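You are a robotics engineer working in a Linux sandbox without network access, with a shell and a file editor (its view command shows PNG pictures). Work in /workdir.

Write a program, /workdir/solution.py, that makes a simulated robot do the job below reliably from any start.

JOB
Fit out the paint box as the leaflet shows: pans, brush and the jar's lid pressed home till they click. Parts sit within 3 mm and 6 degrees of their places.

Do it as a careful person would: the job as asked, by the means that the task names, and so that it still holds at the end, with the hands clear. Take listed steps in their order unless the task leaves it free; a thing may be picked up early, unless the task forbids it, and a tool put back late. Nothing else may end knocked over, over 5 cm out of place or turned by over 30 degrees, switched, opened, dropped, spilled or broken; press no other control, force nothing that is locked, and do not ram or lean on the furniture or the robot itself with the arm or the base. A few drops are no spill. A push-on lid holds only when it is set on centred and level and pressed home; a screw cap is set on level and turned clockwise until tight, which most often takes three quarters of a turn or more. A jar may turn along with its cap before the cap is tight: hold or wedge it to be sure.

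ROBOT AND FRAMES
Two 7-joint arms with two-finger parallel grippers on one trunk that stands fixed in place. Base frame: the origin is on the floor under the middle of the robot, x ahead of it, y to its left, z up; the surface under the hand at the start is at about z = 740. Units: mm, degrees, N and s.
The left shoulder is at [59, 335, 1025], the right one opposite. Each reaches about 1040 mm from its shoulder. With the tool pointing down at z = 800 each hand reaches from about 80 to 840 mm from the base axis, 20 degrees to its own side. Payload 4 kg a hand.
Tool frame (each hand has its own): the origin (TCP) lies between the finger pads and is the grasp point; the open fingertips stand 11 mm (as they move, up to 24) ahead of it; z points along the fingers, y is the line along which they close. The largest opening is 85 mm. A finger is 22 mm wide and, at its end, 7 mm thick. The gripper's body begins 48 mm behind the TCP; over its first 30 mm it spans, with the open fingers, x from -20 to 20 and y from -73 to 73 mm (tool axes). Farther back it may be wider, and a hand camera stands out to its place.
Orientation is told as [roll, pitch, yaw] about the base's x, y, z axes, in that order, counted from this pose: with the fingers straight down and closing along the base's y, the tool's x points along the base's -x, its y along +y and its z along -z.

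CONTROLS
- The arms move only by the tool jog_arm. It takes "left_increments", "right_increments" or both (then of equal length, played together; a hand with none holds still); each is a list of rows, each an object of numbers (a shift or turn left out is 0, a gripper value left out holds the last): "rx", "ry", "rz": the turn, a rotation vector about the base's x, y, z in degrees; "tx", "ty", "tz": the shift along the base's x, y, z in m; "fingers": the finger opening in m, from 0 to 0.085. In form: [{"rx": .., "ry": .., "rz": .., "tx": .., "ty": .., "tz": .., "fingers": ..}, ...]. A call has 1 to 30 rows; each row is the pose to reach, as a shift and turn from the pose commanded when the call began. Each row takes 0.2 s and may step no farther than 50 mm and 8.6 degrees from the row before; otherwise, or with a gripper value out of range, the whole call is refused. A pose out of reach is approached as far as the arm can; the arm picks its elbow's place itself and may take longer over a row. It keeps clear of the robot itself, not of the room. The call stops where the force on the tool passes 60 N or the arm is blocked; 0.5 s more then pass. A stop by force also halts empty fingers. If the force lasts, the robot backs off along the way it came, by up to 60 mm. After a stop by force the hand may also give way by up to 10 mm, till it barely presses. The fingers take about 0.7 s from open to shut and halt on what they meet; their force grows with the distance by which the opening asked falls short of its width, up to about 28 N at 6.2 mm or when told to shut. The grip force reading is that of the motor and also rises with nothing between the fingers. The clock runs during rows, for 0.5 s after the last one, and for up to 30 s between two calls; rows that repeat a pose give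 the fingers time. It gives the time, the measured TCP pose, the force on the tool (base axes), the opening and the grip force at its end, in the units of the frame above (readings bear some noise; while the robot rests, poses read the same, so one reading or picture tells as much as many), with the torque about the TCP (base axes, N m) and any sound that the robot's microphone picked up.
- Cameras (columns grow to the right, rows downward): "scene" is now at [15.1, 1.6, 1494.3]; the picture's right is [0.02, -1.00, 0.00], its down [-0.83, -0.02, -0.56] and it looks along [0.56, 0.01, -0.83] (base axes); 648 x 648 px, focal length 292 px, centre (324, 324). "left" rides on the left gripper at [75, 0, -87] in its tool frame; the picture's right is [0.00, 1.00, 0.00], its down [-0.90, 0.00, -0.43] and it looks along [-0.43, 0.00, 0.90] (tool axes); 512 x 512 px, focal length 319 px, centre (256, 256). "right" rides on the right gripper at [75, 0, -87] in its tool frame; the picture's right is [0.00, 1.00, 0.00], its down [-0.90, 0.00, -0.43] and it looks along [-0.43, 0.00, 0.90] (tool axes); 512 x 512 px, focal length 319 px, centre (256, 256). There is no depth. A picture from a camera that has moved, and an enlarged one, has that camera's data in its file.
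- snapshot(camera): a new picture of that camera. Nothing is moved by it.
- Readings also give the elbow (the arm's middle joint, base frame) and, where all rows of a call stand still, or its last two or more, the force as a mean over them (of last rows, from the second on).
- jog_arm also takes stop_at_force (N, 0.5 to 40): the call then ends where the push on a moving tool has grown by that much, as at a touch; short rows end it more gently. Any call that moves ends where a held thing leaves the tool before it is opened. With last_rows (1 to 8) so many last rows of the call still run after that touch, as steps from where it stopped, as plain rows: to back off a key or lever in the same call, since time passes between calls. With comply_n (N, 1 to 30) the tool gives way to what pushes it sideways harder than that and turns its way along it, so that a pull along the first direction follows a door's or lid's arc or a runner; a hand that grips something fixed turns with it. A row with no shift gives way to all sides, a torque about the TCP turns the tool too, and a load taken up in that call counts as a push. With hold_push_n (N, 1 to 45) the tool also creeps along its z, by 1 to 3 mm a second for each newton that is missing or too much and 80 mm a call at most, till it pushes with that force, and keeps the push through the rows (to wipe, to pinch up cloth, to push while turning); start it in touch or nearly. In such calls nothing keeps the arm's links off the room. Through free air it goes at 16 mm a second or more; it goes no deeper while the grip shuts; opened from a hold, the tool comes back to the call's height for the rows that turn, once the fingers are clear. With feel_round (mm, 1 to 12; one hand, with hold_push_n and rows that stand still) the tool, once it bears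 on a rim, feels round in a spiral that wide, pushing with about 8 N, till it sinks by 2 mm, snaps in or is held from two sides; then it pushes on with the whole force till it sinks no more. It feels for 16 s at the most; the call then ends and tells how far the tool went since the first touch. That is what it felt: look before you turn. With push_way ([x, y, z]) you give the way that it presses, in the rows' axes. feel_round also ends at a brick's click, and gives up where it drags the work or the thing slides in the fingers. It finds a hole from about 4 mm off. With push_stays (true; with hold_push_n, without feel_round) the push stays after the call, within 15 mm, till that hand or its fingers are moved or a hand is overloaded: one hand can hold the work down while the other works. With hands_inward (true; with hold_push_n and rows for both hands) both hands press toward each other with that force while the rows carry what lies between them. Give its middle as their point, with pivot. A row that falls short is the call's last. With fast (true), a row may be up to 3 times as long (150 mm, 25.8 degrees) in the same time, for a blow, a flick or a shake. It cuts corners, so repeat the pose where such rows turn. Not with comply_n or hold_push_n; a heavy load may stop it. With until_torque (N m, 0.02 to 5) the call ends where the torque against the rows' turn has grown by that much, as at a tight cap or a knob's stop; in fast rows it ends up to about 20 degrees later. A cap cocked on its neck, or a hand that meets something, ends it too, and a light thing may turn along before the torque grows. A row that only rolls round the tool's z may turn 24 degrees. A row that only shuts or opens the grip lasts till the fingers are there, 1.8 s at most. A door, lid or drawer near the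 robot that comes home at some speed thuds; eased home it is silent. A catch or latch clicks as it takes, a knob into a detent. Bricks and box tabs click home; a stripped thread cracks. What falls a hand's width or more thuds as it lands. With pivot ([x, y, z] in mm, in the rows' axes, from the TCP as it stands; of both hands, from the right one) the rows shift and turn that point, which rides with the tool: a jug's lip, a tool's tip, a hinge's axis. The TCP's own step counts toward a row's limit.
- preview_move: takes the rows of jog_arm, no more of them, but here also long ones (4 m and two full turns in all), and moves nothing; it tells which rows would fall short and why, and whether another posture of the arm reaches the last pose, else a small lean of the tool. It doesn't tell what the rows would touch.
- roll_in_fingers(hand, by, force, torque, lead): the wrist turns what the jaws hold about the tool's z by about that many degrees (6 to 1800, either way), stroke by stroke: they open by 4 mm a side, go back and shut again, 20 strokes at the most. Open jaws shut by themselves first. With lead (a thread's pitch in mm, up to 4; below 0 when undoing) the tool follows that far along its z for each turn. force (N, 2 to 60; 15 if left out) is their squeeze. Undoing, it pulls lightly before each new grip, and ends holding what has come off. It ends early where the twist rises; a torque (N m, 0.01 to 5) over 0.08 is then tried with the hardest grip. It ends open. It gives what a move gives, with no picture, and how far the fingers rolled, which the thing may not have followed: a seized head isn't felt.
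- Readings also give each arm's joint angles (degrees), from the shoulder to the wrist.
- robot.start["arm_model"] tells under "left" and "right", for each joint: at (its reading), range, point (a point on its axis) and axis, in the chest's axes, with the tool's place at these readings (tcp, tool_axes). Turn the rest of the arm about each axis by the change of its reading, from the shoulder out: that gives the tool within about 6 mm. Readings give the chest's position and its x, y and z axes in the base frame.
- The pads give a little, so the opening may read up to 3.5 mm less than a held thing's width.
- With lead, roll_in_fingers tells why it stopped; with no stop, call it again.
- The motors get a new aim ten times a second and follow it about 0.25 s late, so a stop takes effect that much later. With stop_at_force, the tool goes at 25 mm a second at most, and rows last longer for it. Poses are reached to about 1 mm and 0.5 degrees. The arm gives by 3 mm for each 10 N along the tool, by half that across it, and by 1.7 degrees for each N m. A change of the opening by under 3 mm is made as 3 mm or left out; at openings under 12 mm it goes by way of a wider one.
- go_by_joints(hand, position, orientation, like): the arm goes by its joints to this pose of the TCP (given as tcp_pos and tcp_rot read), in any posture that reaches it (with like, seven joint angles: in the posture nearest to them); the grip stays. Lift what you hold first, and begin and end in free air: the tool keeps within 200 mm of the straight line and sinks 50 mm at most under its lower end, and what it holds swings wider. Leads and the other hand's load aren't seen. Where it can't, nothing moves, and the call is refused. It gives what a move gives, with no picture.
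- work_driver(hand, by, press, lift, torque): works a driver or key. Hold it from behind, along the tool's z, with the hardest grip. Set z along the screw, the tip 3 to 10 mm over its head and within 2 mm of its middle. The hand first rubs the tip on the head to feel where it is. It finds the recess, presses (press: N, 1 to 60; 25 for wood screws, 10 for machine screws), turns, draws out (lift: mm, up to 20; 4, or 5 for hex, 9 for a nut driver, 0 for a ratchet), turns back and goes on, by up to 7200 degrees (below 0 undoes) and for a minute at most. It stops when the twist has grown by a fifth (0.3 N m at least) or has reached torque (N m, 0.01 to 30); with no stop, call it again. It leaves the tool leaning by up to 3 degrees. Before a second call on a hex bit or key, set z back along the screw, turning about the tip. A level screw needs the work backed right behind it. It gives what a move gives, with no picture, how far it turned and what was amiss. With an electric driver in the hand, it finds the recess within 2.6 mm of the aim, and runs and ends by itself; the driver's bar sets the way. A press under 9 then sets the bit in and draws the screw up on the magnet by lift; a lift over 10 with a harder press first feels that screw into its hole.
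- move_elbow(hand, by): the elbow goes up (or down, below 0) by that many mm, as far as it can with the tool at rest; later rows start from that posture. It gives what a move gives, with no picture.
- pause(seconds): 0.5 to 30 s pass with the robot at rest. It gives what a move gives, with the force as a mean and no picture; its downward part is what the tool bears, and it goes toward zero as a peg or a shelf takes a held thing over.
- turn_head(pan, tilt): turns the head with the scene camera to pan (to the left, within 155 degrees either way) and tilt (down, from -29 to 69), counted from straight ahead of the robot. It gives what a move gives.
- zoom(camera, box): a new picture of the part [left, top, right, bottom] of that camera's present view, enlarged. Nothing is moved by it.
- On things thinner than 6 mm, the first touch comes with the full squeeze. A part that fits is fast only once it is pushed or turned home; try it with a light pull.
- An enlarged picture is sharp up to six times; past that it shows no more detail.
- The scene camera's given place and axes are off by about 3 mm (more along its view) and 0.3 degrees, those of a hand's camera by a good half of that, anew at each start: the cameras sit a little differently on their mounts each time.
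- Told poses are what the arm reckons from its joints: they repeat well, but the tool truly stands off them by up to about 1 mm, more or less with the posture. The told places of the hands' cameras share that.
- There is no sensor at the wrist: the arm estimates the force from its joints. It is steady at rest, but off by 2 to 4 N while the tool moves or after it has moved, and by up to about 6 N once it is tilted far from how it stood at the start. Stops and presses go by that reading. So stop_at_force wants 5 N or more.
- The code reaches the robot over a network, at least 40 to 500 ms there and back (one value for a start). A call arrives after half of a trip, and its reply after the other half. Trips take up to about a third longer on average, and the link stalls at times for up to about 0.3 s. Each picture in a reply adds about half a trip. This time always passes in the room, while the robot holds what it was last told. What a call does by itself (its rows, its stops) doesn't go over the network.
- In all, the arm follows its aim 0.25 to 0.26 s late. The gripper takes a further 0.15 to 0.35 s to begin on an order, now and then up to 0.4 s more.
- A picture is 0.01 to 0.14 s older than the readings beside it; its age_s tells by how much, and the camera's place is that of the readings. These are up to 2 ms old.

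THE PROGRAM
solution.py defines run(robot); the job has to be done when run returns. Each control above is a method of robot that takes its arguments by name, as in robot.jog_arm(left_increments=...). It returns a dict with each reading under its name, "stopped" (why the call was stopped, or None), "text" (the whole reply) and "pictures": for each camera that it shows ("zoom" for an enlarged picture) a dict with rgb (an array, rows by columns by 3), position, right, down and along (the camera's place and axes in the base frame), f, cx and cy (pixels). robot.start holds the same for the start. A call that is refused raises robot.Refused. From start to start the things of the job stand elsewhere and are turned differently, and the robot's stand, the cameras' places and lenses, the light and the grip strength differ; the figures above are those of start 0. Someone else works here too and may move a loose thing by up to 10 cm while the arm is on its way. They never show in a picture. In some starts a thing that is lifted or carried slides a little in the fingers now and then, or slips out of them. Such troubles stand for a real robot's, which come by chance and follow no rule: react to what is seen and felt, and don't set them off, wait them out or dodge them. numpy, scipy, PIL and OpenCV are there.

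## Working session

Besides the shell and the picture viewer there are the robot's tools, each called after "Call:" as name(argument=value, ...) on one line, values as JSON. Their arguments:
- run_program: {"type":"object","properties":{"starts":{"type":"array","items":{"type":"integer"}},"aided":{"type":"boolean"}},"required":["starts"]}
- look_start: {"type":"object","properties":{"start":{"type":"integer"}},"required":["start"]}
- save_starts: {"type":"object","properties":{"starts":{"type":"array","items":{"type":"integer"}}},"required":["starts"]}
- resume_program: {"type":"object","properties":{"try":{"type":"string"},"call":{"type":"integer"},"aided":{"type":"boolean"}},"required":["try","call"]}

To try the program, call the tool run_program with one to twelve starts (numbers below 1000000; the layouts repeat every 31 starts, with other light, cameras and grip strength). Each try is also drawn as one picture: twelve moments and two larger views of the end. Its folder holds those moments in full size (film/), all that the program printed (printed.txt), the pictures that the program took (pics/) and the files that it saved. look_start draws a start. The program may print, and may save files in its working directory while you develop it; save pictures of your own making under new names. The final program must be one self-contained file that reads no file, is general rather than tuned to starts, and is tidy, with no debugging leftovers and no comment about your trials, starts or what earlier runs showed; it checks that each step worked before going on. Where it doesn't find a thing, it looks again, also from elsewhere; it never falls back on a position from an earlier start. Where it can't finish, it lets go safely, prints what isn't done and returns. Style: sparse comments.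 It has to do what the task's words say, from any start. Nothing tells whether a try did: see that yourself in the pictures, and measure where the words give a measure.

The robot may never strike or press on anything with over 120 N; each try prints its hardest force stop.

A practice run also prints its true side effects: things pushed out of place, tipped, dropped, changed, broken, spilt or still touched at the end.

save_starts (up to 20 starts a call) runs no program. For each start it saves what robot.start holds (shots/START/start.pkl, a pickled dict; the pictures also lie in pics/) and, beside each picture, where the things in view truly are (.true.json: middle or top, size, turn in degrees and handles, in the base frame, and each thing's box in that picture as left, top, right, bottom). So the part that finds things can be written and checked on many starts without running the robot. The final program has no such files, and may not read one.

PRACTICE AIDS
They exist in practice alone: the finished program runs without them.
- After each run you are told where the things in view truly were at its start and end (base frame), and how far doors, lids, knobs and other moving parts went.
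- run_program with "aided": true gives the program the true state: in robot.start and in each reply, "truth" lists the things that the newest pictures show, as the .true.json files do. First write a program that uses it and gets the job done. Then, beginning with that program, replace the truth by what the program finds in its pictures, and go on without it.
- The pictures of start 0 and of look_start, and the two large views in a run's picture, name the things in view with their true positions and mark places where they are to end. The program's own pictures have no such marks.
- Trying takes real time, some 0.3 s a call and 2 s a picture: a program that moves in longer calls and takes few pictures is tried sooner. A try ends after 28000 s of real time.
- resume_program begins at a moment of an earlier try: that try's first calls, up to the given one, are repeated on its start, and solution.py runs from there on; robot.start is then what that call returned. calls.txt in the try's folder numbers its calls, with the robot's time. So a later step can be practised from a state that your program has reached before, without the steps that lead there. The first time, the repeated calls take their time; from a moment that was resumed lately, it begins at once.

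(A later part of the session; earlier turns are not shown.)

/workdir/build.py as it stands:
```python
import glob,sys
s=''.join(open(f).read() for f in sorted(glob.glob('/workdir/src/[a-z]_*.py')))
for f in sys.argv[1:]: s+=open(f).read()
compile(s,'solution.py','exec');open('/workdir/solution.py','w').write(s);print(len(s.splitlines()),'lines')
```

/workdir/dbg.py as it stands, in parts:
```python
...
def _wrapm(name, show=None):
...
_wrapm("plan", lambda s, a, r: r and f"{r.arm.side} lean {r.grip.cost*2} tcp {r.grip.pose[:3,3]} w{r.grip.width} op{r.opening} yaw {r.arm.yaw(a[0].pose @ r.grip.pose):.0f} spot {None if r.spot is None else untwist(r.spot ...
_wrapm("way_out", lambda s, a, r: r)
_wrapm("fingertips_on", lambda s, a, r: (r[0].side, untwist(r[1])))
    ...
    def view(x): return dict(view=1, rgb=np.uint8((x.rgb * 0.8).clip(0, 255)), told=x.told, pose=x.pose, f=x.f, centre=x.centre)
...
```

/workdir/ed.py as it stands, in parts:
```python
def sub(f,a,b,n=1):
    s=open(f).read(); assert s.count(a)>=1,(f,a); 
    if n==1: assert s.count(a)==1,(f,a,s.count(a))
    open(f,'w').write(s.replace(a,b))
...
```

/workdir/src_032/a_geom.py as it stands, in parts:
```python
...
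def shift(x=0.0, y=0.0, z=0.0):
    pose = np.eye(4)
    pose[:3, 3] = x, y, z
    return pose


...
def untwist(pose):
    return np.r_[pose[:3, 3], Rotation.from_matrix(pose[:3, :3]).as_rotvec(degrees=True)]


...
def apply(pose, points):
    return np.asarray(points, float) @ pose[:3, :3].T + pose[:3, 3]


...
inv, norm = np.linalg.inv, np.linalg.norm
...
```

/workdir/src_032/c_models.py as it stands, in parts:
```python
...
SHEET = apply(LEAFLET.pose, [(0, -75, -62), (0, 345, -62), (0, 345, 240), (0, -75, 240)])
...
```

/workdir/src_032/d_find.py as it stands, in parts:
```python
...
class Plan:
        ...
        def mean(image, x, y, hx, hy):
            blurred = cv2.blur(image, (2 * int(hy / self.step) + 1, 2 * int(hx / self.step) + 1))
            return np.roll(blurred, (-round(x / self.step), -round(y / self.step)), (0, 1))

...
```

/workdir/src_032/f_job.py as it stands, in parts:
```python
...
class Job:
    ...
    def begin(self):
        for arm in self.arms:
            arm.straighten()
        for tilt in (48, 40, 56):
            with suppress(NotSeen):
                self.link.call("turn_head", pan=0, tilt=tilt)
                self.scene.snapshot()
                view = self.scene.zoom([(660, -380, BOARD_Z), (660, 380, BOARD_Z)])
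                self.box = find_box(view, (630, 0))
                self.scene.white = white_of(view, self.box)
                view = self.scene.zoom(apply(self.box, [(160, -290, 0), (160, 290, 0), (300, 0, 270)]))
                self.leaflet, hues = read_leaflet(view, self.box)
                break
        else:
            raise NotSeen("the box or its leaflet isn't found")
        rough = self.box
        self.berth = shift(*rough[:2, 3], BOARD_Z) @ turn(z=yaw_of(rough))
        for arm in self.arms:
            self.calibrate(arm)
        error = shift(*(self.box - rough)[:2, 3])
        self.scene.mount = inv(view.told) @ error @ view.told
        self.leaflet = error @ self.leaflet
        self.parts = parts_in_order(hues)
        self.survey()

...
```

```bash
cd /workdir; export OMP_NUM_THREADS=1; cat ed.py | head -20; python3 - <<'E'
from ed import *
sub(F,'''        error = shift(*(self.box - rough)[:2, 3])
        self.scene.mount = inv(view.told) @ error @ view.told
        self.leaflet = error @ self.leaflet
''','''        error, ray = (self.box - rough)[:3, 3], self.leaflet[:3, 3] - view.eye
        self.scene.mount = inv(view.told) @ shift(*error) @ view.told
        self.leaflet = shift(*(error - error[2] * ray / ray[2])) @ self.leaflet
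''')
s=open('dbg.py').read()
s=s.replace('''_wrapm("way_out"''','''_wrapm("begin", lambda s, a, r: f"leaflet {untwist(s.leaflet)} mid {apply(s.leaflet, SHEET.mean(0))}")
_wrapm("way_out"''')
open('dbg.py','w').write(s)
E
python3 build.py dbg.py
```

```text
def sub(f,a,b,n=1):
    s=open(f).read(); assert s.count(a)>=1,(f,a); 
    if n==1: assert s.count(a)==1,(f,a,s.count(a))
    open(f,'w').write(s.replace(a,b))
def between(f,a,b,new):
    s=open(f).read(); i=s.index(a); j=s.index(b,i) if b else len(s)
    open(f,'w').write(s[:i]+new+s[j:])
A,B,C,D,E_,F=['src/'+x+'.py' for x in 'a_geom b_vision c_models d_find e_arm f_job'.split()]
1602 lines
```

Call:
run_program(starts=[139,140,141,142,143,144,146,147,148,149,153,155])

```text
start 139: the program ran to its end; ended at 432 s after 239 calls; force stops 0; side effects: none; picture: runs/034_start139/film.png
truly, at the start (base frame, mm): mixing dish middle [769.0, -296.0, 754.0], turned 101.0 degrees; water jar middle [730.0, -134.0, 765.0], turned -98.0 degrees; paint pan middle [751.0, 155.0, 753.0], turned 165.0 degrees; paint pan middle [707.0, 267.0, 753.0], turned 30.0 degrees; paint pan middle [492.0, 307.0, 753.0], turned -24.0 degrees; paint pan middle [794.0, 322.0, 751.0], turned -103.0 degrees; paint pan middle [508.0, 392.0, 753.0], turned -157.0 degrees; paint pan middle [531.0, 119.0, 753.0], turned -22.0 degrees; paint pan middle [764.0, 456.0, 751.0], turned 12.0 degrees; paint pan middle [555.0, 265.0, 753.0], turned 30.0 degrees; jar lid middle [661.0, -313.0, 752.0], turned -148.0 degrees; travel brush middle [537.0, -200.0, 758.0], turned -90.0 degrees; paint parts board middle [623.0, 60.0, 749.0], turned -90.0 degrees; paint box middle [643.0, 60.0, 753.0], turned -90.0 degrees
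truly, at the end (base frame, mm): mixing dish middle [629.0, 121.0, 758.0], turned 90.0 degrees; water jar middle [618.0, -35.0, 769.0], turned -90.0 degrees; paint pan middle [686.0, 175.0, 757.0], turned 90.0 degrees; paint pan middle [686.0, 142.0, 757.0], turned -90.0 degrees; paint pan middle [686.0, 109.0, 757.0], turned -90.0 degrees; paint pan middle [686.0, 76.0, 757.0], turned 90.0 degrees; paint pan middle [686.0, 43.0, 757.0], turned 90.0 degrees; paint pan middle [686.0, 10.0, 757.0], turned -90.0 degrees; paint pan middle [686.0, -23.0, 757.0], turned -90.0 degrees; paint pan middle [686.0, -56.0, 757.0], turned 90.0 degrees; jar lid middle [618.0, -35.0, 787.0], turned -29.0 degrees; travel brush middle [587.0, 97.0, 758.0], turned -90.0 degrees; teal stitched napkin middle [586.0, 652.0, 741.0], its own corners [[718.0, 530.0, 741.0], [709.0, 774.0, 742.0], [463.0, 768.0, 741.0], [471.0, 524.0, 743.0]], 100% lying open
The paint box is fitted out.
calls 239 t 431.9

start 140: the program ran to its end; ended at 405 s after 229 calls; force stops 0; side effects: none; picture: runs/034_start140/film.png
truly, at the start (base frame, mm): mixing dish middle [727.0, -277.0, 754.0], turned -178.0 degrees; water jar middle [622.0, -137.0, 765.0], turned -161.0 degrees; paint pan middle [628.0, 261.0, 753.0], turned -96.0 degrees; paint pan middle [693.0, 258.0, 753.0], turned -120.0 degrees; paint pan middle [600.0, 456.0, 751.0], turned -16.0 degrees; paint pan middle [749.0, 348.0, 753.0], turned 2.0 degrees; paint pan middle [522.0, 107.0, 753.0], turned 163.0 degrees; paint pan middle [495.0, 257.0, 753.0], turned 112.0 degrees; paint pan middle [774.0, 410.0, 753.0], turned -159.0 degrees; paint pan middle [601.0, 373.0, 753.0], turned 6.0 degrees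; jar lid middle [587.0, -296.0, 752.0], turned 157.0 degrees; travel brush middle [537.0, -200.0, 758.0], turned -90.0 degrees; paint parts board middle [623.0, 60.0, 749.0], turned -90.0 degrees; paint box middle [643.0, 60.0, 753.0], turned -90.0 degrees
truly, at the end (base frame, mm): mixing dish middle [628.0, 122.0, 758.0], turned -90.0 degrees; water jar middle [618.0, -35.0, 769.0], turned -90.0 degrees; paint pan middle [686.0, 175.0, 757.0], turned -90.0 degrees; paint pan middle [686.0, 142.0, 757.0], turned -90.0 degrees; paint pan middle [686.0, 109.0, 757.0], turned -90.0 degrees; paint pan middle [686.0, 76.0, 757.0], turned -90.0 degrees; paint pan middle [686.0, 43.0, 757.0], turned 90.0 degrees; paint pan middle [686.0, 10.0, 757.0], turned 90.0 degrees; paint pan middle [686.0, -23.0, 757.0], turned 90.0 degrees; paint pan middle [686.0, -56.0, 757.0], turned -90.0 degrees; jar lid middle [618.0, -35.0, 787.0], turned -81.0 degrees; travel brush middle [587.0, 97.0, 758.0], turned -90.0 degrees; teal stitched napkin middle [586.0, 652.0, 741.0], its own corners [[718.0, 531.0, 741.0], [709.0, 775.0, 742.0], [462.0, 768.0, 741.0], [471.0, 524.0, 743.0]], 100% lying open
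The paint box is fitted out.
calls 229 t 405.2

start 141: the program ran to its end; ended at 389 s after 236 calls; force stops 0; side effects: none; picture: runs/034_start141/film.png
truly, at the start (base frame, mm): mixing dish middle [754.0, -259.0, 754.0], turned -134.0 degrees; water jar middle [651.0, -118.0, 765.0], turned -71.0 degrees; paint pan middle [742.0, 242.0, 753.0], turned 127.0 degrees; paint pan middle [755.0, 105.0, 753.0], turned 173.0 degrees; paint pan middle [497.0, 281.0, 753.0], turned -84.0 degrees; paint pan middle [793.0, 385.0, 751.0], turned -6.0 degrees; paint pan middle [494.0, 490.0, 747.0], turned 10.0 degrees; paint pan middle [495.0, 56.0, 753.0], turned -9.0 degrees; paint pan middle [739.0, 317.0, 753.0], turned 93.0 degrees; paint pan middle [601.0, 353.0, 753.0], turned 110.0 degrees; jar lid middle [578.0, -280.0, 752.0], turned 156.0 degrees; travel brush middle [537.0, -200.0, 758.0], turned -90.0 degrees; paint parts board middle [623.0, 60.0, 749.0], turned -90.0 degrees; paint box middle [643.0, 60.0, 753.0], turned -90.0 degrees
truly, at the end (base frame, mm): mixing dish middle [628.0, 121.0, 758.0], turned -90.0 degrees; water jar middle [618.0, -35.0, 769.0], turned -90.0 degrees; paint pan middle [686.0, 175.0, 757.0], turned 90.0 degrees; paint pan middle [686.0, 142.0, 757.0], turned 90.0 degrees; paint pan middle [686.0, 109.0, 757.0], turned -90.0 degrees; paint pan middle [686.0, 76.0, 757.0], turned -90.0 degrees; paint pan middle [686.0, 43.0, 757.0], turned -90.0 degrees; paint pan middle [686.0, 10.0, 757.0], turned -90.0 degrees; paint pan middle [686.0, -23.0, 757.0], turned 90.0 degrees; paint pan middle [686.0, -56.0, 757.0], turned 90.0 degrees; jar lid middle [618.0, -35.0, 787.0], turned 127.0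 degrees; travel brush middle [587.0, 98.0, 758.0], turned -90.0 degrees; teal stitched napkin middle [586.0, 652.0, 741.0], its own corners [[718.0, 531.0, 741.0], [709.0, 775.0, 742.0], [462.0, 768.0, 741.0], [471.0, 524.0, 743.0]], 100% lying open
mixing dish: the fingers met something above mixing dish
The paint box is fitted out.
calls 236 t 389.1

start 142: the program ran to its end; ended at 483 s after 235 calls; force stops 0; side effects: none; picture: runs/034_start142/film.png
truly, at the start (base frame, mm): mixing dish middle [776.0, -273.0, 754.0], turned 96.0 degrees; water jar middle [617.0, -132.0, 765.0], turned 144.0 degrees; paint pan middle [628.0, 261.0, 753.0], turned -96.0 degrees; paint pan middle [738.0, 245.0, 753.0], turned -146.0 degrees; paint pan middle [672.0, 453.0, 751.0], turned -169.0 degrees; paint pan middle [789.0, 433.0, 752.0], turned 33.0 degrees; paint pan middle [539.0, 454.0, 750.0], turned 102.0 degrees; paint pan middle [550.0, 261.0, 753.0], turned 8.0 degrees; paint pan middle [791.0, 332.0, 752.0], turned 52.0 degrees; paint pan middle [477.0, 173.0, 753.0], turned 175.0 degrees; jar lid middle [666.0, -311.0, 752.0], turned 157.0 degrees; travel brush middle [537.0, -200.0, 758.0], turned -90.0 degrees; paint parts board middle [623.0, 60.0, 749.0], turned -90.0 degrees; paint box middle [643.0, 60.0, 753.0], turned -90.0 degrees
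truly, at the end (base frame, mm): mixing dish middle [628.0, 122.0, 758.0], turned 90.0 degrees; water jar middle [618.0, -35.0, 769.0], turned -180.0 degrees; paint pan middle [685.0, 176.0, 757.0], turned -90.0 degrees; paint pan middle [685.0, 143.0, 757.0], turned 90.0 degrees; paint pan middle [685.0, 110.0, 757.0], turned 90.0 degrees; paint pan middle [685.0, 77.0, 757.0], turned -90.0 degrees; paint pan middle [685.0, 44.0, 757.0], turned 90.0 degrees; paint pan middle [686.0, 11.0, 757.0], turned -90.0 degrees; paint pan middle [686.0, -22.0, 757.0], turned -90.0 degrees; paint pan middle [686.0, -55.0, 757.0], turned 90.0 degrees; jar lid middle [618.0, -35.0, 787.0], turned -80.0 degrees; travel brush middle [586.0, 98.0, 758.0], turned -90.0 degrees; teal stitched napkin middle [586.0, 652.0, 741.0], its own corners [[718.0, 531.0, 741.0], [709.0, 775.0, 742.0], [462.0, 768.0, 741.0], [471.0, 524.0, 743.0]], 100% lying open
The paint box is fitted out.
calls 235 t 482.2

start 143: the program ran to its end; ended at 407 s after 243 calls; force stops 0; side effects: none; picture: runs/034_start143/film.png
truly, at the start (base frame, mm): mixing dish middle [764.0, -276.0, 754.0], turned -90.0 degrees; water jar middle [629.0, -115.0, 765.0], turned 10.0 degrees; paint pan middle [657.0, 255.0, 753.0], turned -78.0 degrees; paint pan middle [756.0, 222.0, 753.0], turned -47.0 degrees; paint pan middle [699.0, 329.0, 753.0], turned 93.0 degrees; paint pan middle [722.0, 432.0, 753.0], turned -103.0 degrees; paint pan middle [483.0, 414.0, 753.0], turned -8.0 degrees; paint pan middle [576.0, 252.0, 753.0], turned 85.0 degrees; paint pan middle [799.0, 309.0, 751.0], turned 80.0 degrees; paint pan middle [465.0, 217.0, 753.0], turned -101.0 degrees;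 jar lid middle [611.0, -310.0, 752.0], turned 166.0 degrees; travel brush middle [537.0, -200.0, 758.0], turned -90.0 degrees; paint parts board middle [623.0, 60.0, 749.0], turned -90.0 degrees; paint box middle [643.0, 60.0, 753.0], turned -90.0 degrees; teal stitched napkin middle [586.0, 652.0, 741.0], its own corners [[718.0, 530.0, 741.0], [709.0, 774.0, 742.0], [463.0, 768.0, 741.0], [471.0, 524.0, 743.0]], 100% lying open
truly, at the end (base frame, mm): mixing dish middle [626.0, 121.0, 758.0], turned -90.0 degrees; water jar middle [616.0, -35.0, 769.0], turned 90.0 degrees; paint pan middle [685.0, 175.0, 757.0], turned -91.0 degrees; paint pan middle [685.0, 142.0, 757.0], turned -90.0 degrees; paint pan middle [685.0, 109.0, 757.0], turned 90.0 degrees; paint pan middle [685.0, 76.0, 757.0], turned -90.0 degrees; paint pan middle [685.0, 43.0, 757.0], turned -90.0 degrees; paint pan middle [685.0, 10.0, 757.0], turned 90.0 degrees; paint pan middle [685.0, -23.0, 757.0], turned -90.0 degrees; paint pan middle [685.0, -56.0, 757.0], turned -90.0 degrees; jar lid middle [616.0, -35.0, 787.0], turned -167.0 degrees; travel brush middle [586.0, 97.0, 758.0], turned -90.0 degrees; teal stitched napkin middle [586.0, 652.0, 741.0], its own corners [[718.0, 530.0, 741.0], [709.0, 774.0, 742.0], [463.0, 768.0, 741.0], [471.0, 524.0, 743.0]], 100% lying open
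The paint box is fitted out.
calls 243 t 406.5

start 144: the program ran to its end; ended at 402 s after 225 calls; force stops 0; side effects: none; picture: runs/034_start144/film.png
truly, at the start (base frame, mm): mixing dish middle [743.0, -307.0, 754.0], turned 167.0 degrees; water jar middle [752.0, -184.0, 765.0], turned 95.0 degrees; paint pan middle [753.0, 9.0, 753.0], turned -51.0 degrees; paint pan middle [759.0, 138.0, 753.0], turned 18.0 degrees; paint pan middle [494.0, 203.0, 753.0], turned -56.0 degrees; paint pan middle [789.0, 228.0, 752.0], turned -162.0 degrees; paint pan middle [626.0, 319.0, 753.0], turned 157.0 degrees; paint pan middle [704.0, 349.0, 751.0], turned -92.0 degrees; paint pan middle [718.0, 223.0, 753.0], turned -83.0 degrees; paint pan middle [533.0, 96.0, 753.0], turned -77.0 degrees; jar lid middle [686.0, -381.0, 752.0], turned -179.0 degrees; travel brush middle [537.0, -300.0, 758.0], turned -90.0 degrees; paint parts board middle [623.0, -40.0, 749.0], turned -90.0 degrees; paint box middle [643.0, -40.0, 753.0], turned -90.0 degrees
truly, at the end (base frame, mm): mixing dish middle [628.0, 22.0, 758.0], turned -90.0 degrees; water jar middle [617.0, -134.0, 769.0], turned -180.0 degrees; paint pan middle [685.0, 76.0, 757.0], turned -90.0 degrees; paint pan middle [685.0, 43.0, 757.0], turned -90.0 degrees; paint pan middle [685.0, 10.0, 757.0], turned -90.0 degrees; paint pan middle [685.0, -23.0, 757.0], turned 90.0 degrees; paint pan middle [685.0, -56.0, 757.0], turned 90.0 degrees; paint pan middle [686.0, -89.0, 757.0], turned -90.0 degrees; paint pan middle [686.0, -122.0, 757.0], turned -90.0 degrees; paint pan middle [686.0, -155.0, 757.0], turned -90.0 degrees; jar lid middle [617.0, -134.0, 787.0],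 turned 151.0 degrees; travel brush middle [586.0, -2.0, 758.0], turned -90.0 degrees; teal stitched napkin middle [586.0, 552.0, 741.0], its own corners [[718.0, 431.0, 741.0], [709.0, 675.0, 742.0], [462.0, 668.0, 741.0], [471.0, 424.0, 743.0]], 100% lying open
The paint box is fitted out.
calls 225 t 402.0

start 146: the program ran to its end; ended at 765 s after 406 calls; force stops 0; side effects: none; picture: runs/034_start146/film.png
truly, at the start (base frame, mm): mixing dish middle [645.0, -370.0, 754.0], turned -3.0 degrees; water jar middle [758.0, -126.0, 765.0], turned -2.0 degrees; paint pan middle [742.0, 97.0, 753.0], turned -79.0 degrees; paint pan middle [756.0, -23.0, 753.0], turned 103.0 degrees; paint pan middle [504.0, 183.0, 753.0], turned 121.0 degrees; paint pan middle [769.0, 248.0, 753.0], turned 14.0 degrees; paint pan middle [556.0, 282.0, 753.0], turned 90.0 degrees; paint pan middle [677.0, 335.0, 747.0], turned 143.0 degrees; paint pan middle [739.0, 179.0, 753.0], turned 31.0 degrees; paint pan middle [505.0, -7.0, 753.0], turned 71.0 degrees; jar lid middle [702.0, -447.0, 752.0], turned -7.0 degrees; travel brush middle [537.0, -350.0, 758.0], turned -90.0 degrees; paint parts board middle [623.0, -90.0, 749.0], turned -90.0 degrees; paint box middle [643.0, -90.0, 753.0], turned -90.0 degrees; teal stitched napkin middle [586.0, 502.0, 741.0], its own corners [[718.0, 381.0, 741.0], [709.0, 625.0, 742.0], [462.0, 618.0, 741.0], [471.0, 374.0, 743.0]], 100% lying open; paint box leaflet middle [893.0, -90.0, 873.0], turned -90.0 degrees
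truly, at the end (base frame, mm): mixing dish middle [628.0, -27.0, 761.0], turned 90.0 degrees; water jar middle [617.0, -184.0, 771.0], turned 180.0 degrees; paint pan middle [686.0, 26.0, 760.0], turned -90.0 degrees; paint pan middle [686.0, -7.0, 760.0], turned 90.0 degrees; paint pan middle [686.0, -40.0, 759.0], turned 90.0 degrees; paint pan middle [686.0, -73.0, 759.0], turned -90.0 degrees; paint pan middle [686.0, -106.0, 759.0], turned 90.0 degrees; paint pan middle [686.0, -139.0, 758.0], turned 90.0 degrees; paint pan middle [685.0, -172.0, 758.0], turned -90.0 degrees; paint pan middle [685.0, -205.0, 758.0], turned 90.0 degrees; jar lid middle [617.0, -184.0, 788.0], turned 98.0 degrees; travel brush middle [587.0, -51.0, 760.0], turned -90.0 degrees; teal stitched napkin middle [586.0, 502.0, 741.0], its own corners [[718.0, 381.0, 741.0], [709.0, 625.0, 742.0], [462.0, 618.0, 741.0], [471.0, 374.0, 743.0]], 100% lying open
brush: the part slipped out of the fingers
brush: the part slipped out of the fingers
brush: the part slipped out of the fingers
The paint box is fitted out.
calls 406 t 764.6

start 147: the program ran to its end; ended at 432 s after 252 calls; force stops 0; side effects: none; picture: runs/034_start147/film.png
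truly, at the start (base frame, mm): mixing dish middle [736.0, -298.0, 754.0], turned -115.0 degrees; water jar middle [618.0, -244.0, 765.0], turned -57.0 degrees; paint pan middle [761.0, 89.0, 753.0], turned 89.0 degrees; paint pan middle [744.0, 148.0, 753.0], turned -19.0 degrees; paint pan middle [519.0, -40.0, 753.0], turned 110.0 degrees; paint pan middle [794.0, 332.0, 751.0], turned 70.0 degrees; paint pan middle [675.0, 347.0, 752.0], turned -151.0 degrees; paint pan middle [592.0, 348.0, 752.0], turned -7.0 degrees; paint pan middle [785.0, 263.0, 753.0], turned -98.0 degrees; paint pan middle [531.0, 64.0, 753.0], turned 158.0 degrees; jar lid middle [650.0, -322.0, 752.0], turned 116.0 degrees; travel brush middle [537.0, -300.0, 758.0], turned -90.0 degrees; paint parts board middle [623.0, -40.0, 749.0], turned -90.0 degrees; paint box middle [643.0, -40.0, 753.0], turned -90.0 degrees; teal stitched napkin middle [586.0, 552.0, 741.0], its own corners [[718.0, 431.0, 741.0], [709.0, 675.0, 742.0], [462.0, 668.0, 741.0], [471.0, 424.0, 743.0]], 100% lying open
truly, at the end (base frame, mm): mixing dish middle [628.0, 22.0, 758.0], turned -90.0 degrees; water jar middle [618.0, -135.0, 769.0], turned 0.0 degrees; paint pan middle [686.0, 75.0, 757.0], turned 90.0 degrees; paint pan middle [686.0, 42.0, 757.0], turned -90.0 degrees; paint pan middle [686.0, 9.0, 757.0], turned 90.0 degrees; paint pan middle [686.0, -24.0, 757.0], turned -90.0 degrees; paint pan middle [686.0, -57.0, 757.0], turned 89.0 degrees; paint pan middle [686.0, -90.0, 757.0], turned -89.0 degrees; paint pan middle [686.0, -123.0, 757.0], turned -90.0 degrees; paint pan middle [686.0, -156.0, 757.0], turned 90.0 degrees; jar lid middle [618.0, -135.0, 787.0], turned -123.0 degrees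; travel brush middle [587.0, -2.0, 758.0], turned -90.0 degrees; teal stitched napkin middle [586.0, 552.0, 741.0], its own corners [[718.0, 431.0, 741.0], [709.0, 675.0, 742.0], [462.0, 668.0, 741.0], [471.0, 424.0, 743.0]], 100% lying open
pan 4: the part slipped out of the fingers
pan 7: the part slipped out of the fingers
The paint box is fitted out.
calls 252 t 431.9

start 148: the program ran to its end; ended at 616 s after 306 calls; force stops 0; side effects: none; picture: runs/034_start148/film.png
truly, at the start (base frame, mm): mixing dish middle [680.0, -365.0, 754.0], turned -91.0 degrees; water jar middle [726.0, -247.0, 765.0], turned -50.0 degrees; paint pan middle [628.0, 161.0, 753.0], turned -96.0 degrees; paint pan middle [754.0, 106.0, 753.0], turned -174.0 degrees; paint pan middle [604.0, 371.0, 747.0], turned 149.0 degrees; paint pan middle [787.0, 228.0, 752.0], turned 115.0 degrees; paint pan middle [687.0, 335.0, 753.0], turned 18.0 degrees; paint pan middle [526.0, -25.0, 753.0], turned -150.0 degrees; paint pan middle [746.0, 309.0, 753.0], turned 167.0 degrees; paint pan middle [468.0, 288.0, 753.0], turned 17.0 degrees; jar lid middle [600.0, -415.0, 752.0], turned -68.0 degrees; travel brush middle [537.0, -300.0, 758.0], turned -90.0 degrees; paint parts board middle [623.0, -40.0, 749.0], turned -90.0 degrees; paint box middle [643.0, -40.0, 753.0], turned -90.0 degrees; teal stitched napkin middle [586.0, 552.0, 741.0], its own corners [[718.0, 430.0, 741.0], [709.0, 674.0, 742.0], [463.0, 668.0, 741.0], [471.0, 424.0, 743.0]], 100% lying open; paint box leaflet middle [893.0, -40.0, 873.0], turned -90.0 degrees
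truly, at the end (base frame, mm): mixing dish middle [625.0, 21.0, 760.0], turned -90.0 degrees; water jar middle [616.0, -135.0, 772.0], turned 90.0 degrees; paint pan middle [683.0, 75.0, 758.0], turned -90.0 degrees; paint pan middle [683.0, 42.0, 758.0], turned 90.0 degrees; paint pan middle [683.0, 9.0, 758.0], turned 90.0 degrees; paint pan middle [683.0, -24.0, 758.0], turned 90.0 degrees; paint pan middle [683.0, -57.0, 758.0], turned -90.0 degrees; paint pan middle [683.0, -90.0, 758.0], turned -90.0 degrees; paint pan middle [683.0, -123.0, 758.0], turned 90.0 degrees; paint pan middle [683.0, -156.0, 758.0], turned 90.0 degrees; jar lid middle [616.0, -135.0, 789.0], turned 22.0 degrees; travel brush middle [584.0, -3.0, 761.0], turned -90.0 degrees; teal stitched napkin middle [586.0, 552.0, 741.0], its own corners [[718.0, 430.0, 741.0], [709.0, 674.0, 742.0], [463.0, 668.0, 741.0], [471.0, 424.0, 743.0]], 100% lying open
pan 3: the part slipped out of the fingers
brush: the part slipped out of the fingers
The paint box is fitted out.
calls 306 t 615.5

start 149: the program ran to its end; ended at 576 s after 292 calls; force stops 0; side effects: none; picture: runs/034_start149/film.png
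truly, at the start (base frame, mm): mixing dish middle [768.0, -245.0, 754.0], turned -94.0 degrees; water jar middle [659.0, -205.0, 765.0], turned -138.0 degrees; paint pan middle [674.0, 198.0, 753.0], turned 47.0 degrees; paint pan middle [768.0, 211.0, 753.0], turned -96.0 degrees; paint pan middle [537.0, 329.0, 753.0], turned -50.0 degrees; paint pan middle [773.0, 360.0, 753.0], turned 137.0 degrees; paint pan middle [533.0, 444.0, 747.0], turned 79.0 degrees; paint pan middle [690.0, 422.0, 747.0], turned 168.0 degrees; paint pan middle [850.0, 341.0, 750.0], turned 11.0 degrees; paint pan middle [541.0, 392.0, 753.0], turned 115.0 degrees; jar lid middle [695.0, -317.0, 752.0], turned -43.0 degrees; travel brush middle [587.0, -250.0, 758.0], turned -90.0 degrees; teal stitched napkin middle [636.0, 602.0, 741.0], its own corners [[768.0, 480.0, 741.0], [759.0, 724.0, 742.0], [513.0, 718.0, 741.0], [521.0, 474.0, 743.0]], 100% lying open; paint parts board middle [673.0, 10.0, 749.0], turned -90.0 degrees; paint box middle [693.0, 10.0, 753.0], turned -90.0 degrees
truly, at the end (base frame, mm): mixing dish middle [678.0, 72.0, 758.0], turned -90.0 degrees; water jar middle [668.0, -84.0, 769.0], turned -90.0 degrees; paint pan middle [736.0, 126.0, 757.0], turned 90.0 degrees; paint pan middle [736.0, 93.0, 757.0], turned -90.0 degrees; paint pan middle [736.0, 60.0, 757.0], turned -90.0 degrees; paint pan middle [736.0, 27.0, 757.0], turned 90.0 degrees; paint pan middle [736.0, -6.0, 757.0], turned 90.0 degrees; paint pan middle [736.0, -39.0, 757.0], turned 90.0 degrees; paint pan middle [736.0, -72.0, 757.0], turned -90.0 degrees; paint pan middle [736.0, -105.0, 757.0], turned 90.0 degrees; jar lid middle [668.0, -84.0, 787.0], turned 77.0 degrees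; travel brush middle [637.0, 48.0, 758.0], turned -90.0 degrees; teal stitched napkin middle [636.0, 602.0, 741.0], its own corners [[768.0, 480.0, 741.0], [759.0, 724.0, 742.0], [513.0, 718.0, 741.0], [521.0, 474.0, 743.0]], 100% lying open
pan 6: the part slipped out of the fingers
pan 7: the part slipped out of the fingers
The paint box is fitted out.
calls 292 t 576.0

start 153: the program ran to its end; ended at 466 s after 257 calls; force stops 0; side effects: none; picture: runs/034_start153/film.png
truly, at the start (base frame, mm): mixing dish middle [778.0, -345.0, 754.0], turned 175.0 degrees; water jar middle [608.0, -295.0, 765.0], turned -104.0 degrees; paint pan middle [740.0, 106.0, 753.0], turned 100.0 degrees; paint pan middle [748.0, -22.0, 753.0], turned 175.0 degrees; paint pan middle [580.0, 302.0, 751.0], turned -37.0 degrees; paint pan middle [772.0, 175.0, 753.0], turned 160.0 degrees; paint pan middle [554.0, 218.0, 753.0], turned -1.0 degrees; paint pan middle [485.0, 1.0, 753.0], turned 66.0 degrees; paint pan middle [763.0, 298.0, 752.0], turned 61.0 degrees; paint pan middle [493.0, 190.0, 753.0], turned 18.0 degrees; jar lid middle [618.0, -421.0, 752.0], turned 75.0 degrees; travel brush middle [537.0, -350.0, 758.0], turned -90.0 degrees; paint parts board middle [623.0, -90.0, 749.0], turned -90.0 degrees; paint box middle [643.0, -90.0, 753.0], turned -90.0 degrees; paint box leaflet middle [893.0, -90.0, 873.0], turned -90.0 degrees
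truly, at the end (base frame, mm): mixing dish middle [628.0, -28.0, 758.0], turned -90.0 degrees; water jar middle [617.0, -185.0, 769.0], turned -90.0 degrees; paint pan middle [685.0, 25.0, 757.0], turned 89.0 degrees; paint pan middle [685.0, -8.0, 757.0], turned -90.0 degrees; paint pan middle [685.0, -41.0, 757.0], turned -90.0 degrees; paint pan middle [685.0, -74.0, 757.0], turned 90.0 degrees; paint pan middle [685.0, -107.0, 757.0], turned -90.0 degrees; paint pan middle [685.0, -140.0, 757.0], turned 90.0 degrees; paint pan middle [685.0, -173.0, 757.0], turned -90.0 degrees; paint pan middle [685.0, -206.0, 757.0], turned 90.0 degrees; jar lid middle [617.0, -185.0, 787.0], turned 101.0 degrees; travel brush middle [586.0, -52.0, 758.0], turned -91.0 degrees; teal stitched napkin middle [586.0, 502.0, 741.0], its own corners [[718.0, 381.0, 741.0], [709.0, 625.0, 742.0], [462.0, 618.0, 741.0], [471.0, 374.0, 743.0]], 100% lying open
pan 7: the fingers met something above pan 7
The paint box is fitted out.
calls 257 t 465.6

start 155: the program ran to its end; ended at 494 s after 249 calls; force stops 0; side effects: none; picture: runs/034_start155/film.png
truly, at the start (base frame, mm): mixing dish middle [732.0, -421.0, 754.0], turned 19.0 degrees; water jar middle [647.0, -308.0, 765.0], turned -80.0 degrees; paint pan middle [626.0, 125.0, 753.0], turned -87.0 degrees; paint pan middle [756.0, 78.0, 753.0], turned 64.0 degrees; paint pan middle [583.0, 338.0, 747.0], turned 168.0 degrees; paint pan middle [744.0, 299.0, 751.0], turned -164.0 degrees; paint pan middle [595.0, 241.0, 753.0], turned 149.0 degrees; paint pan middle [514.0, -48.0, 753.0], turned -75.0 degrees; paint pan middle [744.0, 172.0, 753.0], turned -12.0 degrees; paint pan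 middle [473.0, 222.0, 753.0], turned -16.0 degrees; jar lid middle [587.0, -427.0, 752.0], turned 31.0 degrees; travel brush middle [537.0, -350.0, 758.0], turned -90.0 degrees; paint parts board middle [623.0, -90.0, 749.0], turned -90.0 degrees; paint box middle [643.0, -90.0, 753.0], turned -90.0 degrees; teal stitched napkin middle [586.0, 502.0, 741.0], its own corners [[718.0, 381.0, 741.0], [709.0, 625.0, 742.0], [462.0, 618.0, 741.0], [471.0, 374.0, 743.0]], 100% lying open; paint box leaflet middle [893.0, -90.0, 873.0], turned -90.0 degrees
truly, at the end (base frame, mm): mixing dish middle [629.0, -28.0, 758.0], turned 90.0 degrees; water jar middle [618.0, -185.0, 769.0], turned 0.0 degrees; paint pan middle [686.0, 25.0, 757.0], turned -90.0 degrees; paint pan middle [686.0, -8.0, 757.0], turned 90.0 degrees; paint pan middle [686.0, -41.0, 757.0], turned 90.0 degrees; paint pan middle [686.0, -74.0, 757.0], turned 90.0 degrees; paint pan middle [686.0, -107.0, 757.0], turned 90.0 degrees; paint pan middle [686.0, -140.0, 757.0], turned -90.0 degrees; paint pan middle [686.0, -173.0, 757.0], turned -90.0 degrees; paint pan middle [686.0, -206.0, 757.0], turned -90.0 degrees; jar lid middle [618.0, -185.0, 787.0], turned 148.0 degrees; travel brush middle [587.0, -52.0, 758.0], turned -90.0 degrees; teal stitched napkin middle [586.0, 502.0, 741.0], its own corners [[718.0, 381.0, 741.0], [709.0, 625.0, 742.0], [462.0, 618.0, 741.0], [471.0, 374.0, 743.0]], 100% lying open
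The paint box is fitted out.
calls 249 t 493.7
```

```bash
cd /workdir; awk '/approach \[.brush/{f=1} /approach \[.mixing/{f=0} f' runs/034_start148/log.txt | cut -c1-210
```

```text
approach ['brush']
  #191 t408 r n6  [542.1, -300.8, 885.8] [-0.3, 0.2, -89.9] F [2.2, 0.8, -0.6] op 52.9  
  #192 snapshot {'camera': 'right'} 
  find_part brush [ 536.91 -300.79  756.3     0.      0.     -0.01] s0.31 0.8s
  plan right lean 0.0 tcp [ 0.   0.  21.2] w7 op23 yaw -90 spot None 0.0s
  #193 t411 r n2  [537.4, -301.1, 821.8] [0.0, 0.2, -89.9] F [2.2, 1.7, -0.5] op 22.7  
  #194 zoom {'camera': 'right', 'box': [83, 49, 426, 392]} 
  fit_closely brush [ 537.21 -300.43  758.05    0.01   -0.      0.04] q0.90  0.1s
  plan right lean 0.0 tcp [ 0.   0.  21.2] w7 op23 yaw -90 spot None 0.0s
take ['brush', '']
  #195 t412 r n1  [536.7, -300.0, 814.9] [0.0, -0.3, -89.9] F [1.4, 0.0, 0.5] op 22.7  
  #196 t415 r n11 {'stop_at_force': 10} [537.5, -301.3, 773.9] [0.0, 0.2, -89.9] F [-0.5, -0.2, 1.7] op 22.7  
  #197 t416 r n1  [537.6, -300.1, 779.5] [0.1, 0.2, -89.9] F [-0.7, 1.3, 0.1] op 22.7  
  #198 t417 r n1  [537.6, -299.9, 779.5] [0.1, -0.3, -89.9] F [0.5, 2.0, 0.5] op 6.7  
insert ['right', 'brush']
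  #199 t420 r n11  [587.0, -1.7, 802.8] [0.1, -0.3, -89.9] F [0.3, -0.1, -0.2] op 6.7  
  #200 snapshot {'camera': 'right'} 
  fit_box (array([642.88, -40.23, 746.1 ,  -0.01,  -0.02,  -0.09]), 0.64) 0.8s
  #201 zoom {'camera': 'right', 'box': [49, 43, 461, 455]} 
  fit_held brush slip [-0.19 -0.19  0.18 -0.14 -2.17 -0.08] q0.79  1.0s
  #202 t422 r n1  [587.6, -3.1, 789.0] [0.2, -0.2, -90.4] F [1.1, 0.8, 0.1] op 6.7  
  #203 t425 r n13 {'stop_at_force': 7} [587.2, -1.2, 777.5] [-0.4, -0.3, -89.9] F [0.2, 1.0, 0.8] op 6.7 the force on the tool ch 
  #204 t428 r n18 {'stop_at_force': 22} [587.1, -1.1, 774.2] [-0.1, -0.1, -89.9] F [-0.8, -1.3, 1.7] op 6.4 the force on the tool ch ['heard: snap']
  #205 t429 r n1  [586.6, -1.0, 774.3] [-0.1, -0.1, -89.9] F [1.1, 0.1, 2.9] op 10.9  
  #206 t431 r n3  [586.7, -1.5, 818.9] [-0.1, -0.1, -89.9] F [2.2, 0.4, 0.8] op 10.9  
  #207 snapshot {'camera': 'right'} 
  fit_box (array([642.44, -40.42, 746.13,  -0.  ,  -0.02,   0.03]), 0.66) 0.3s
  #208 zoom {'camera': 'right', 'box': [85, 49, 426, 390]} 
  fit_closely brush [586.24  -2.09 751.2   -7.65   0.1    0.24] q0.81  2.6s
  check brush [-0.18  0.35 -6.6  -7.64  0.12  0.22] False 6.0s
approach ['brush']
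  #209 t435 r n2  [586.5, -2.3, 881.4] [-0.1, 0.0, -90.0] F [2.0, 0.7, 0.0] op 10.9  
  #210 snapshot {'camera': 'right'} 
  find_part brush [586.16  -3.33 755.62   0.     0.     0.2 ] s0.29 1.6s
  plan None 9.2s
  #211 t444 r n2  [585.4, -2.9, 829.8] [0.1, -0.3, -89.9] F [0.9, 0.2, 0.8] op 84.8  
  #212 zoom {'camera': 'right', 'box': [92, 52, 420, 380]} 
  fit_closely brush [586.41  -1.9  751.23  -7.81  -0.02   0.17] q0.83  2.4s
  plan left lean 8.0 tcp [ -0.   -50.89  24.06] w7 op13 yaw 90 spot [514.76   0.14  -0.06] 5.6s
  #213 t455 r n16  [420.4, -500.7, 951.3] [0.0, 0.0, -90.3] F [1.2, -1.0, -1.6] op 85.1  
  #214 t460 l n17  [586.4, -36.5, 826.7] [-0.1, 15.8, 90.3] F [-1.2, 0.1, -0.8] op 13.2  
  #215 zoom {'camera': 'left', 'box': [116, 184, 397, 465]} 
  fit_closely brush [586.98  -3.45 752.56  -7.73  -0.     0.34] q0.83  2.2s
  plan left lean 16.0 tcp [ -0.   -47.7   23.27] w7 op13 yaw 90 spot [514.76   0.14  -0.06] 4.7s
take ['brush', '']
  #216 t468 l n2  [586.8, -34.1, 812.9] [-0.1, 23.6, 90.1] F [-2.3, 1.4, 1.0] op 13.2  
  #217 t471 l n10 {'stop_at_force': 10} [587.8, -48.8, 777.2] [0.3, 24.0, 90.4] F [-0.1, 1.1, 0.9] op 12.9  
  #218 t472 l n1  [586.5, -48.8, 782.5] [-0.3, 23.5, 90.5] F [-0.4, 0.4, 1.3] op 13.2  
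  #219 t473 l n1  [586.4, -48.8, 782.4] [-0.3, 23.5, 90.6] F [-1.0, 0.3, 0.9] op 6.7  
set_down ['left', '']
  #220 t474 l n6  [574.6, -47.6, 816.2] [-0.1, 22.4, 90.5] F [-0.8, -1.0, 1.0] op 0.0 the held thing left the  
  set_down !! the part slipped out of the fingers
recover []
  #221 t475 l n2  [574.1, -30.5, 858.8] [0.0, 22.4, 90.4] F [-0.1, 0.0, 0.9] op 0.0  
approach ['brush']
  #222 t477 l n4  [574.5, -1.5, 915.8] [0.1, 0.1, 90.6] F [-0.1, -0.7, 0.4] op 0.0  
  #223 snapshot {'camera': 'left'} 
  find_part brush [584.55  -1.27 755.01   0.     0.     0.25] s0.52 1.2s
  plan None 3.2s
  #224 t483 l n3  [585.2, -1.8, 830.9] [0.0, -0.2, 90.5] F [-0.5, 0.2, 0.6] op 85.1  
  #225 zoom {'camera': 'left', 'box': [99, 62, 417, 380]} 
  fit_closely brush [584.47  -1.17 759.23   1.53   0.     0.28] q0.81  2.4s
```

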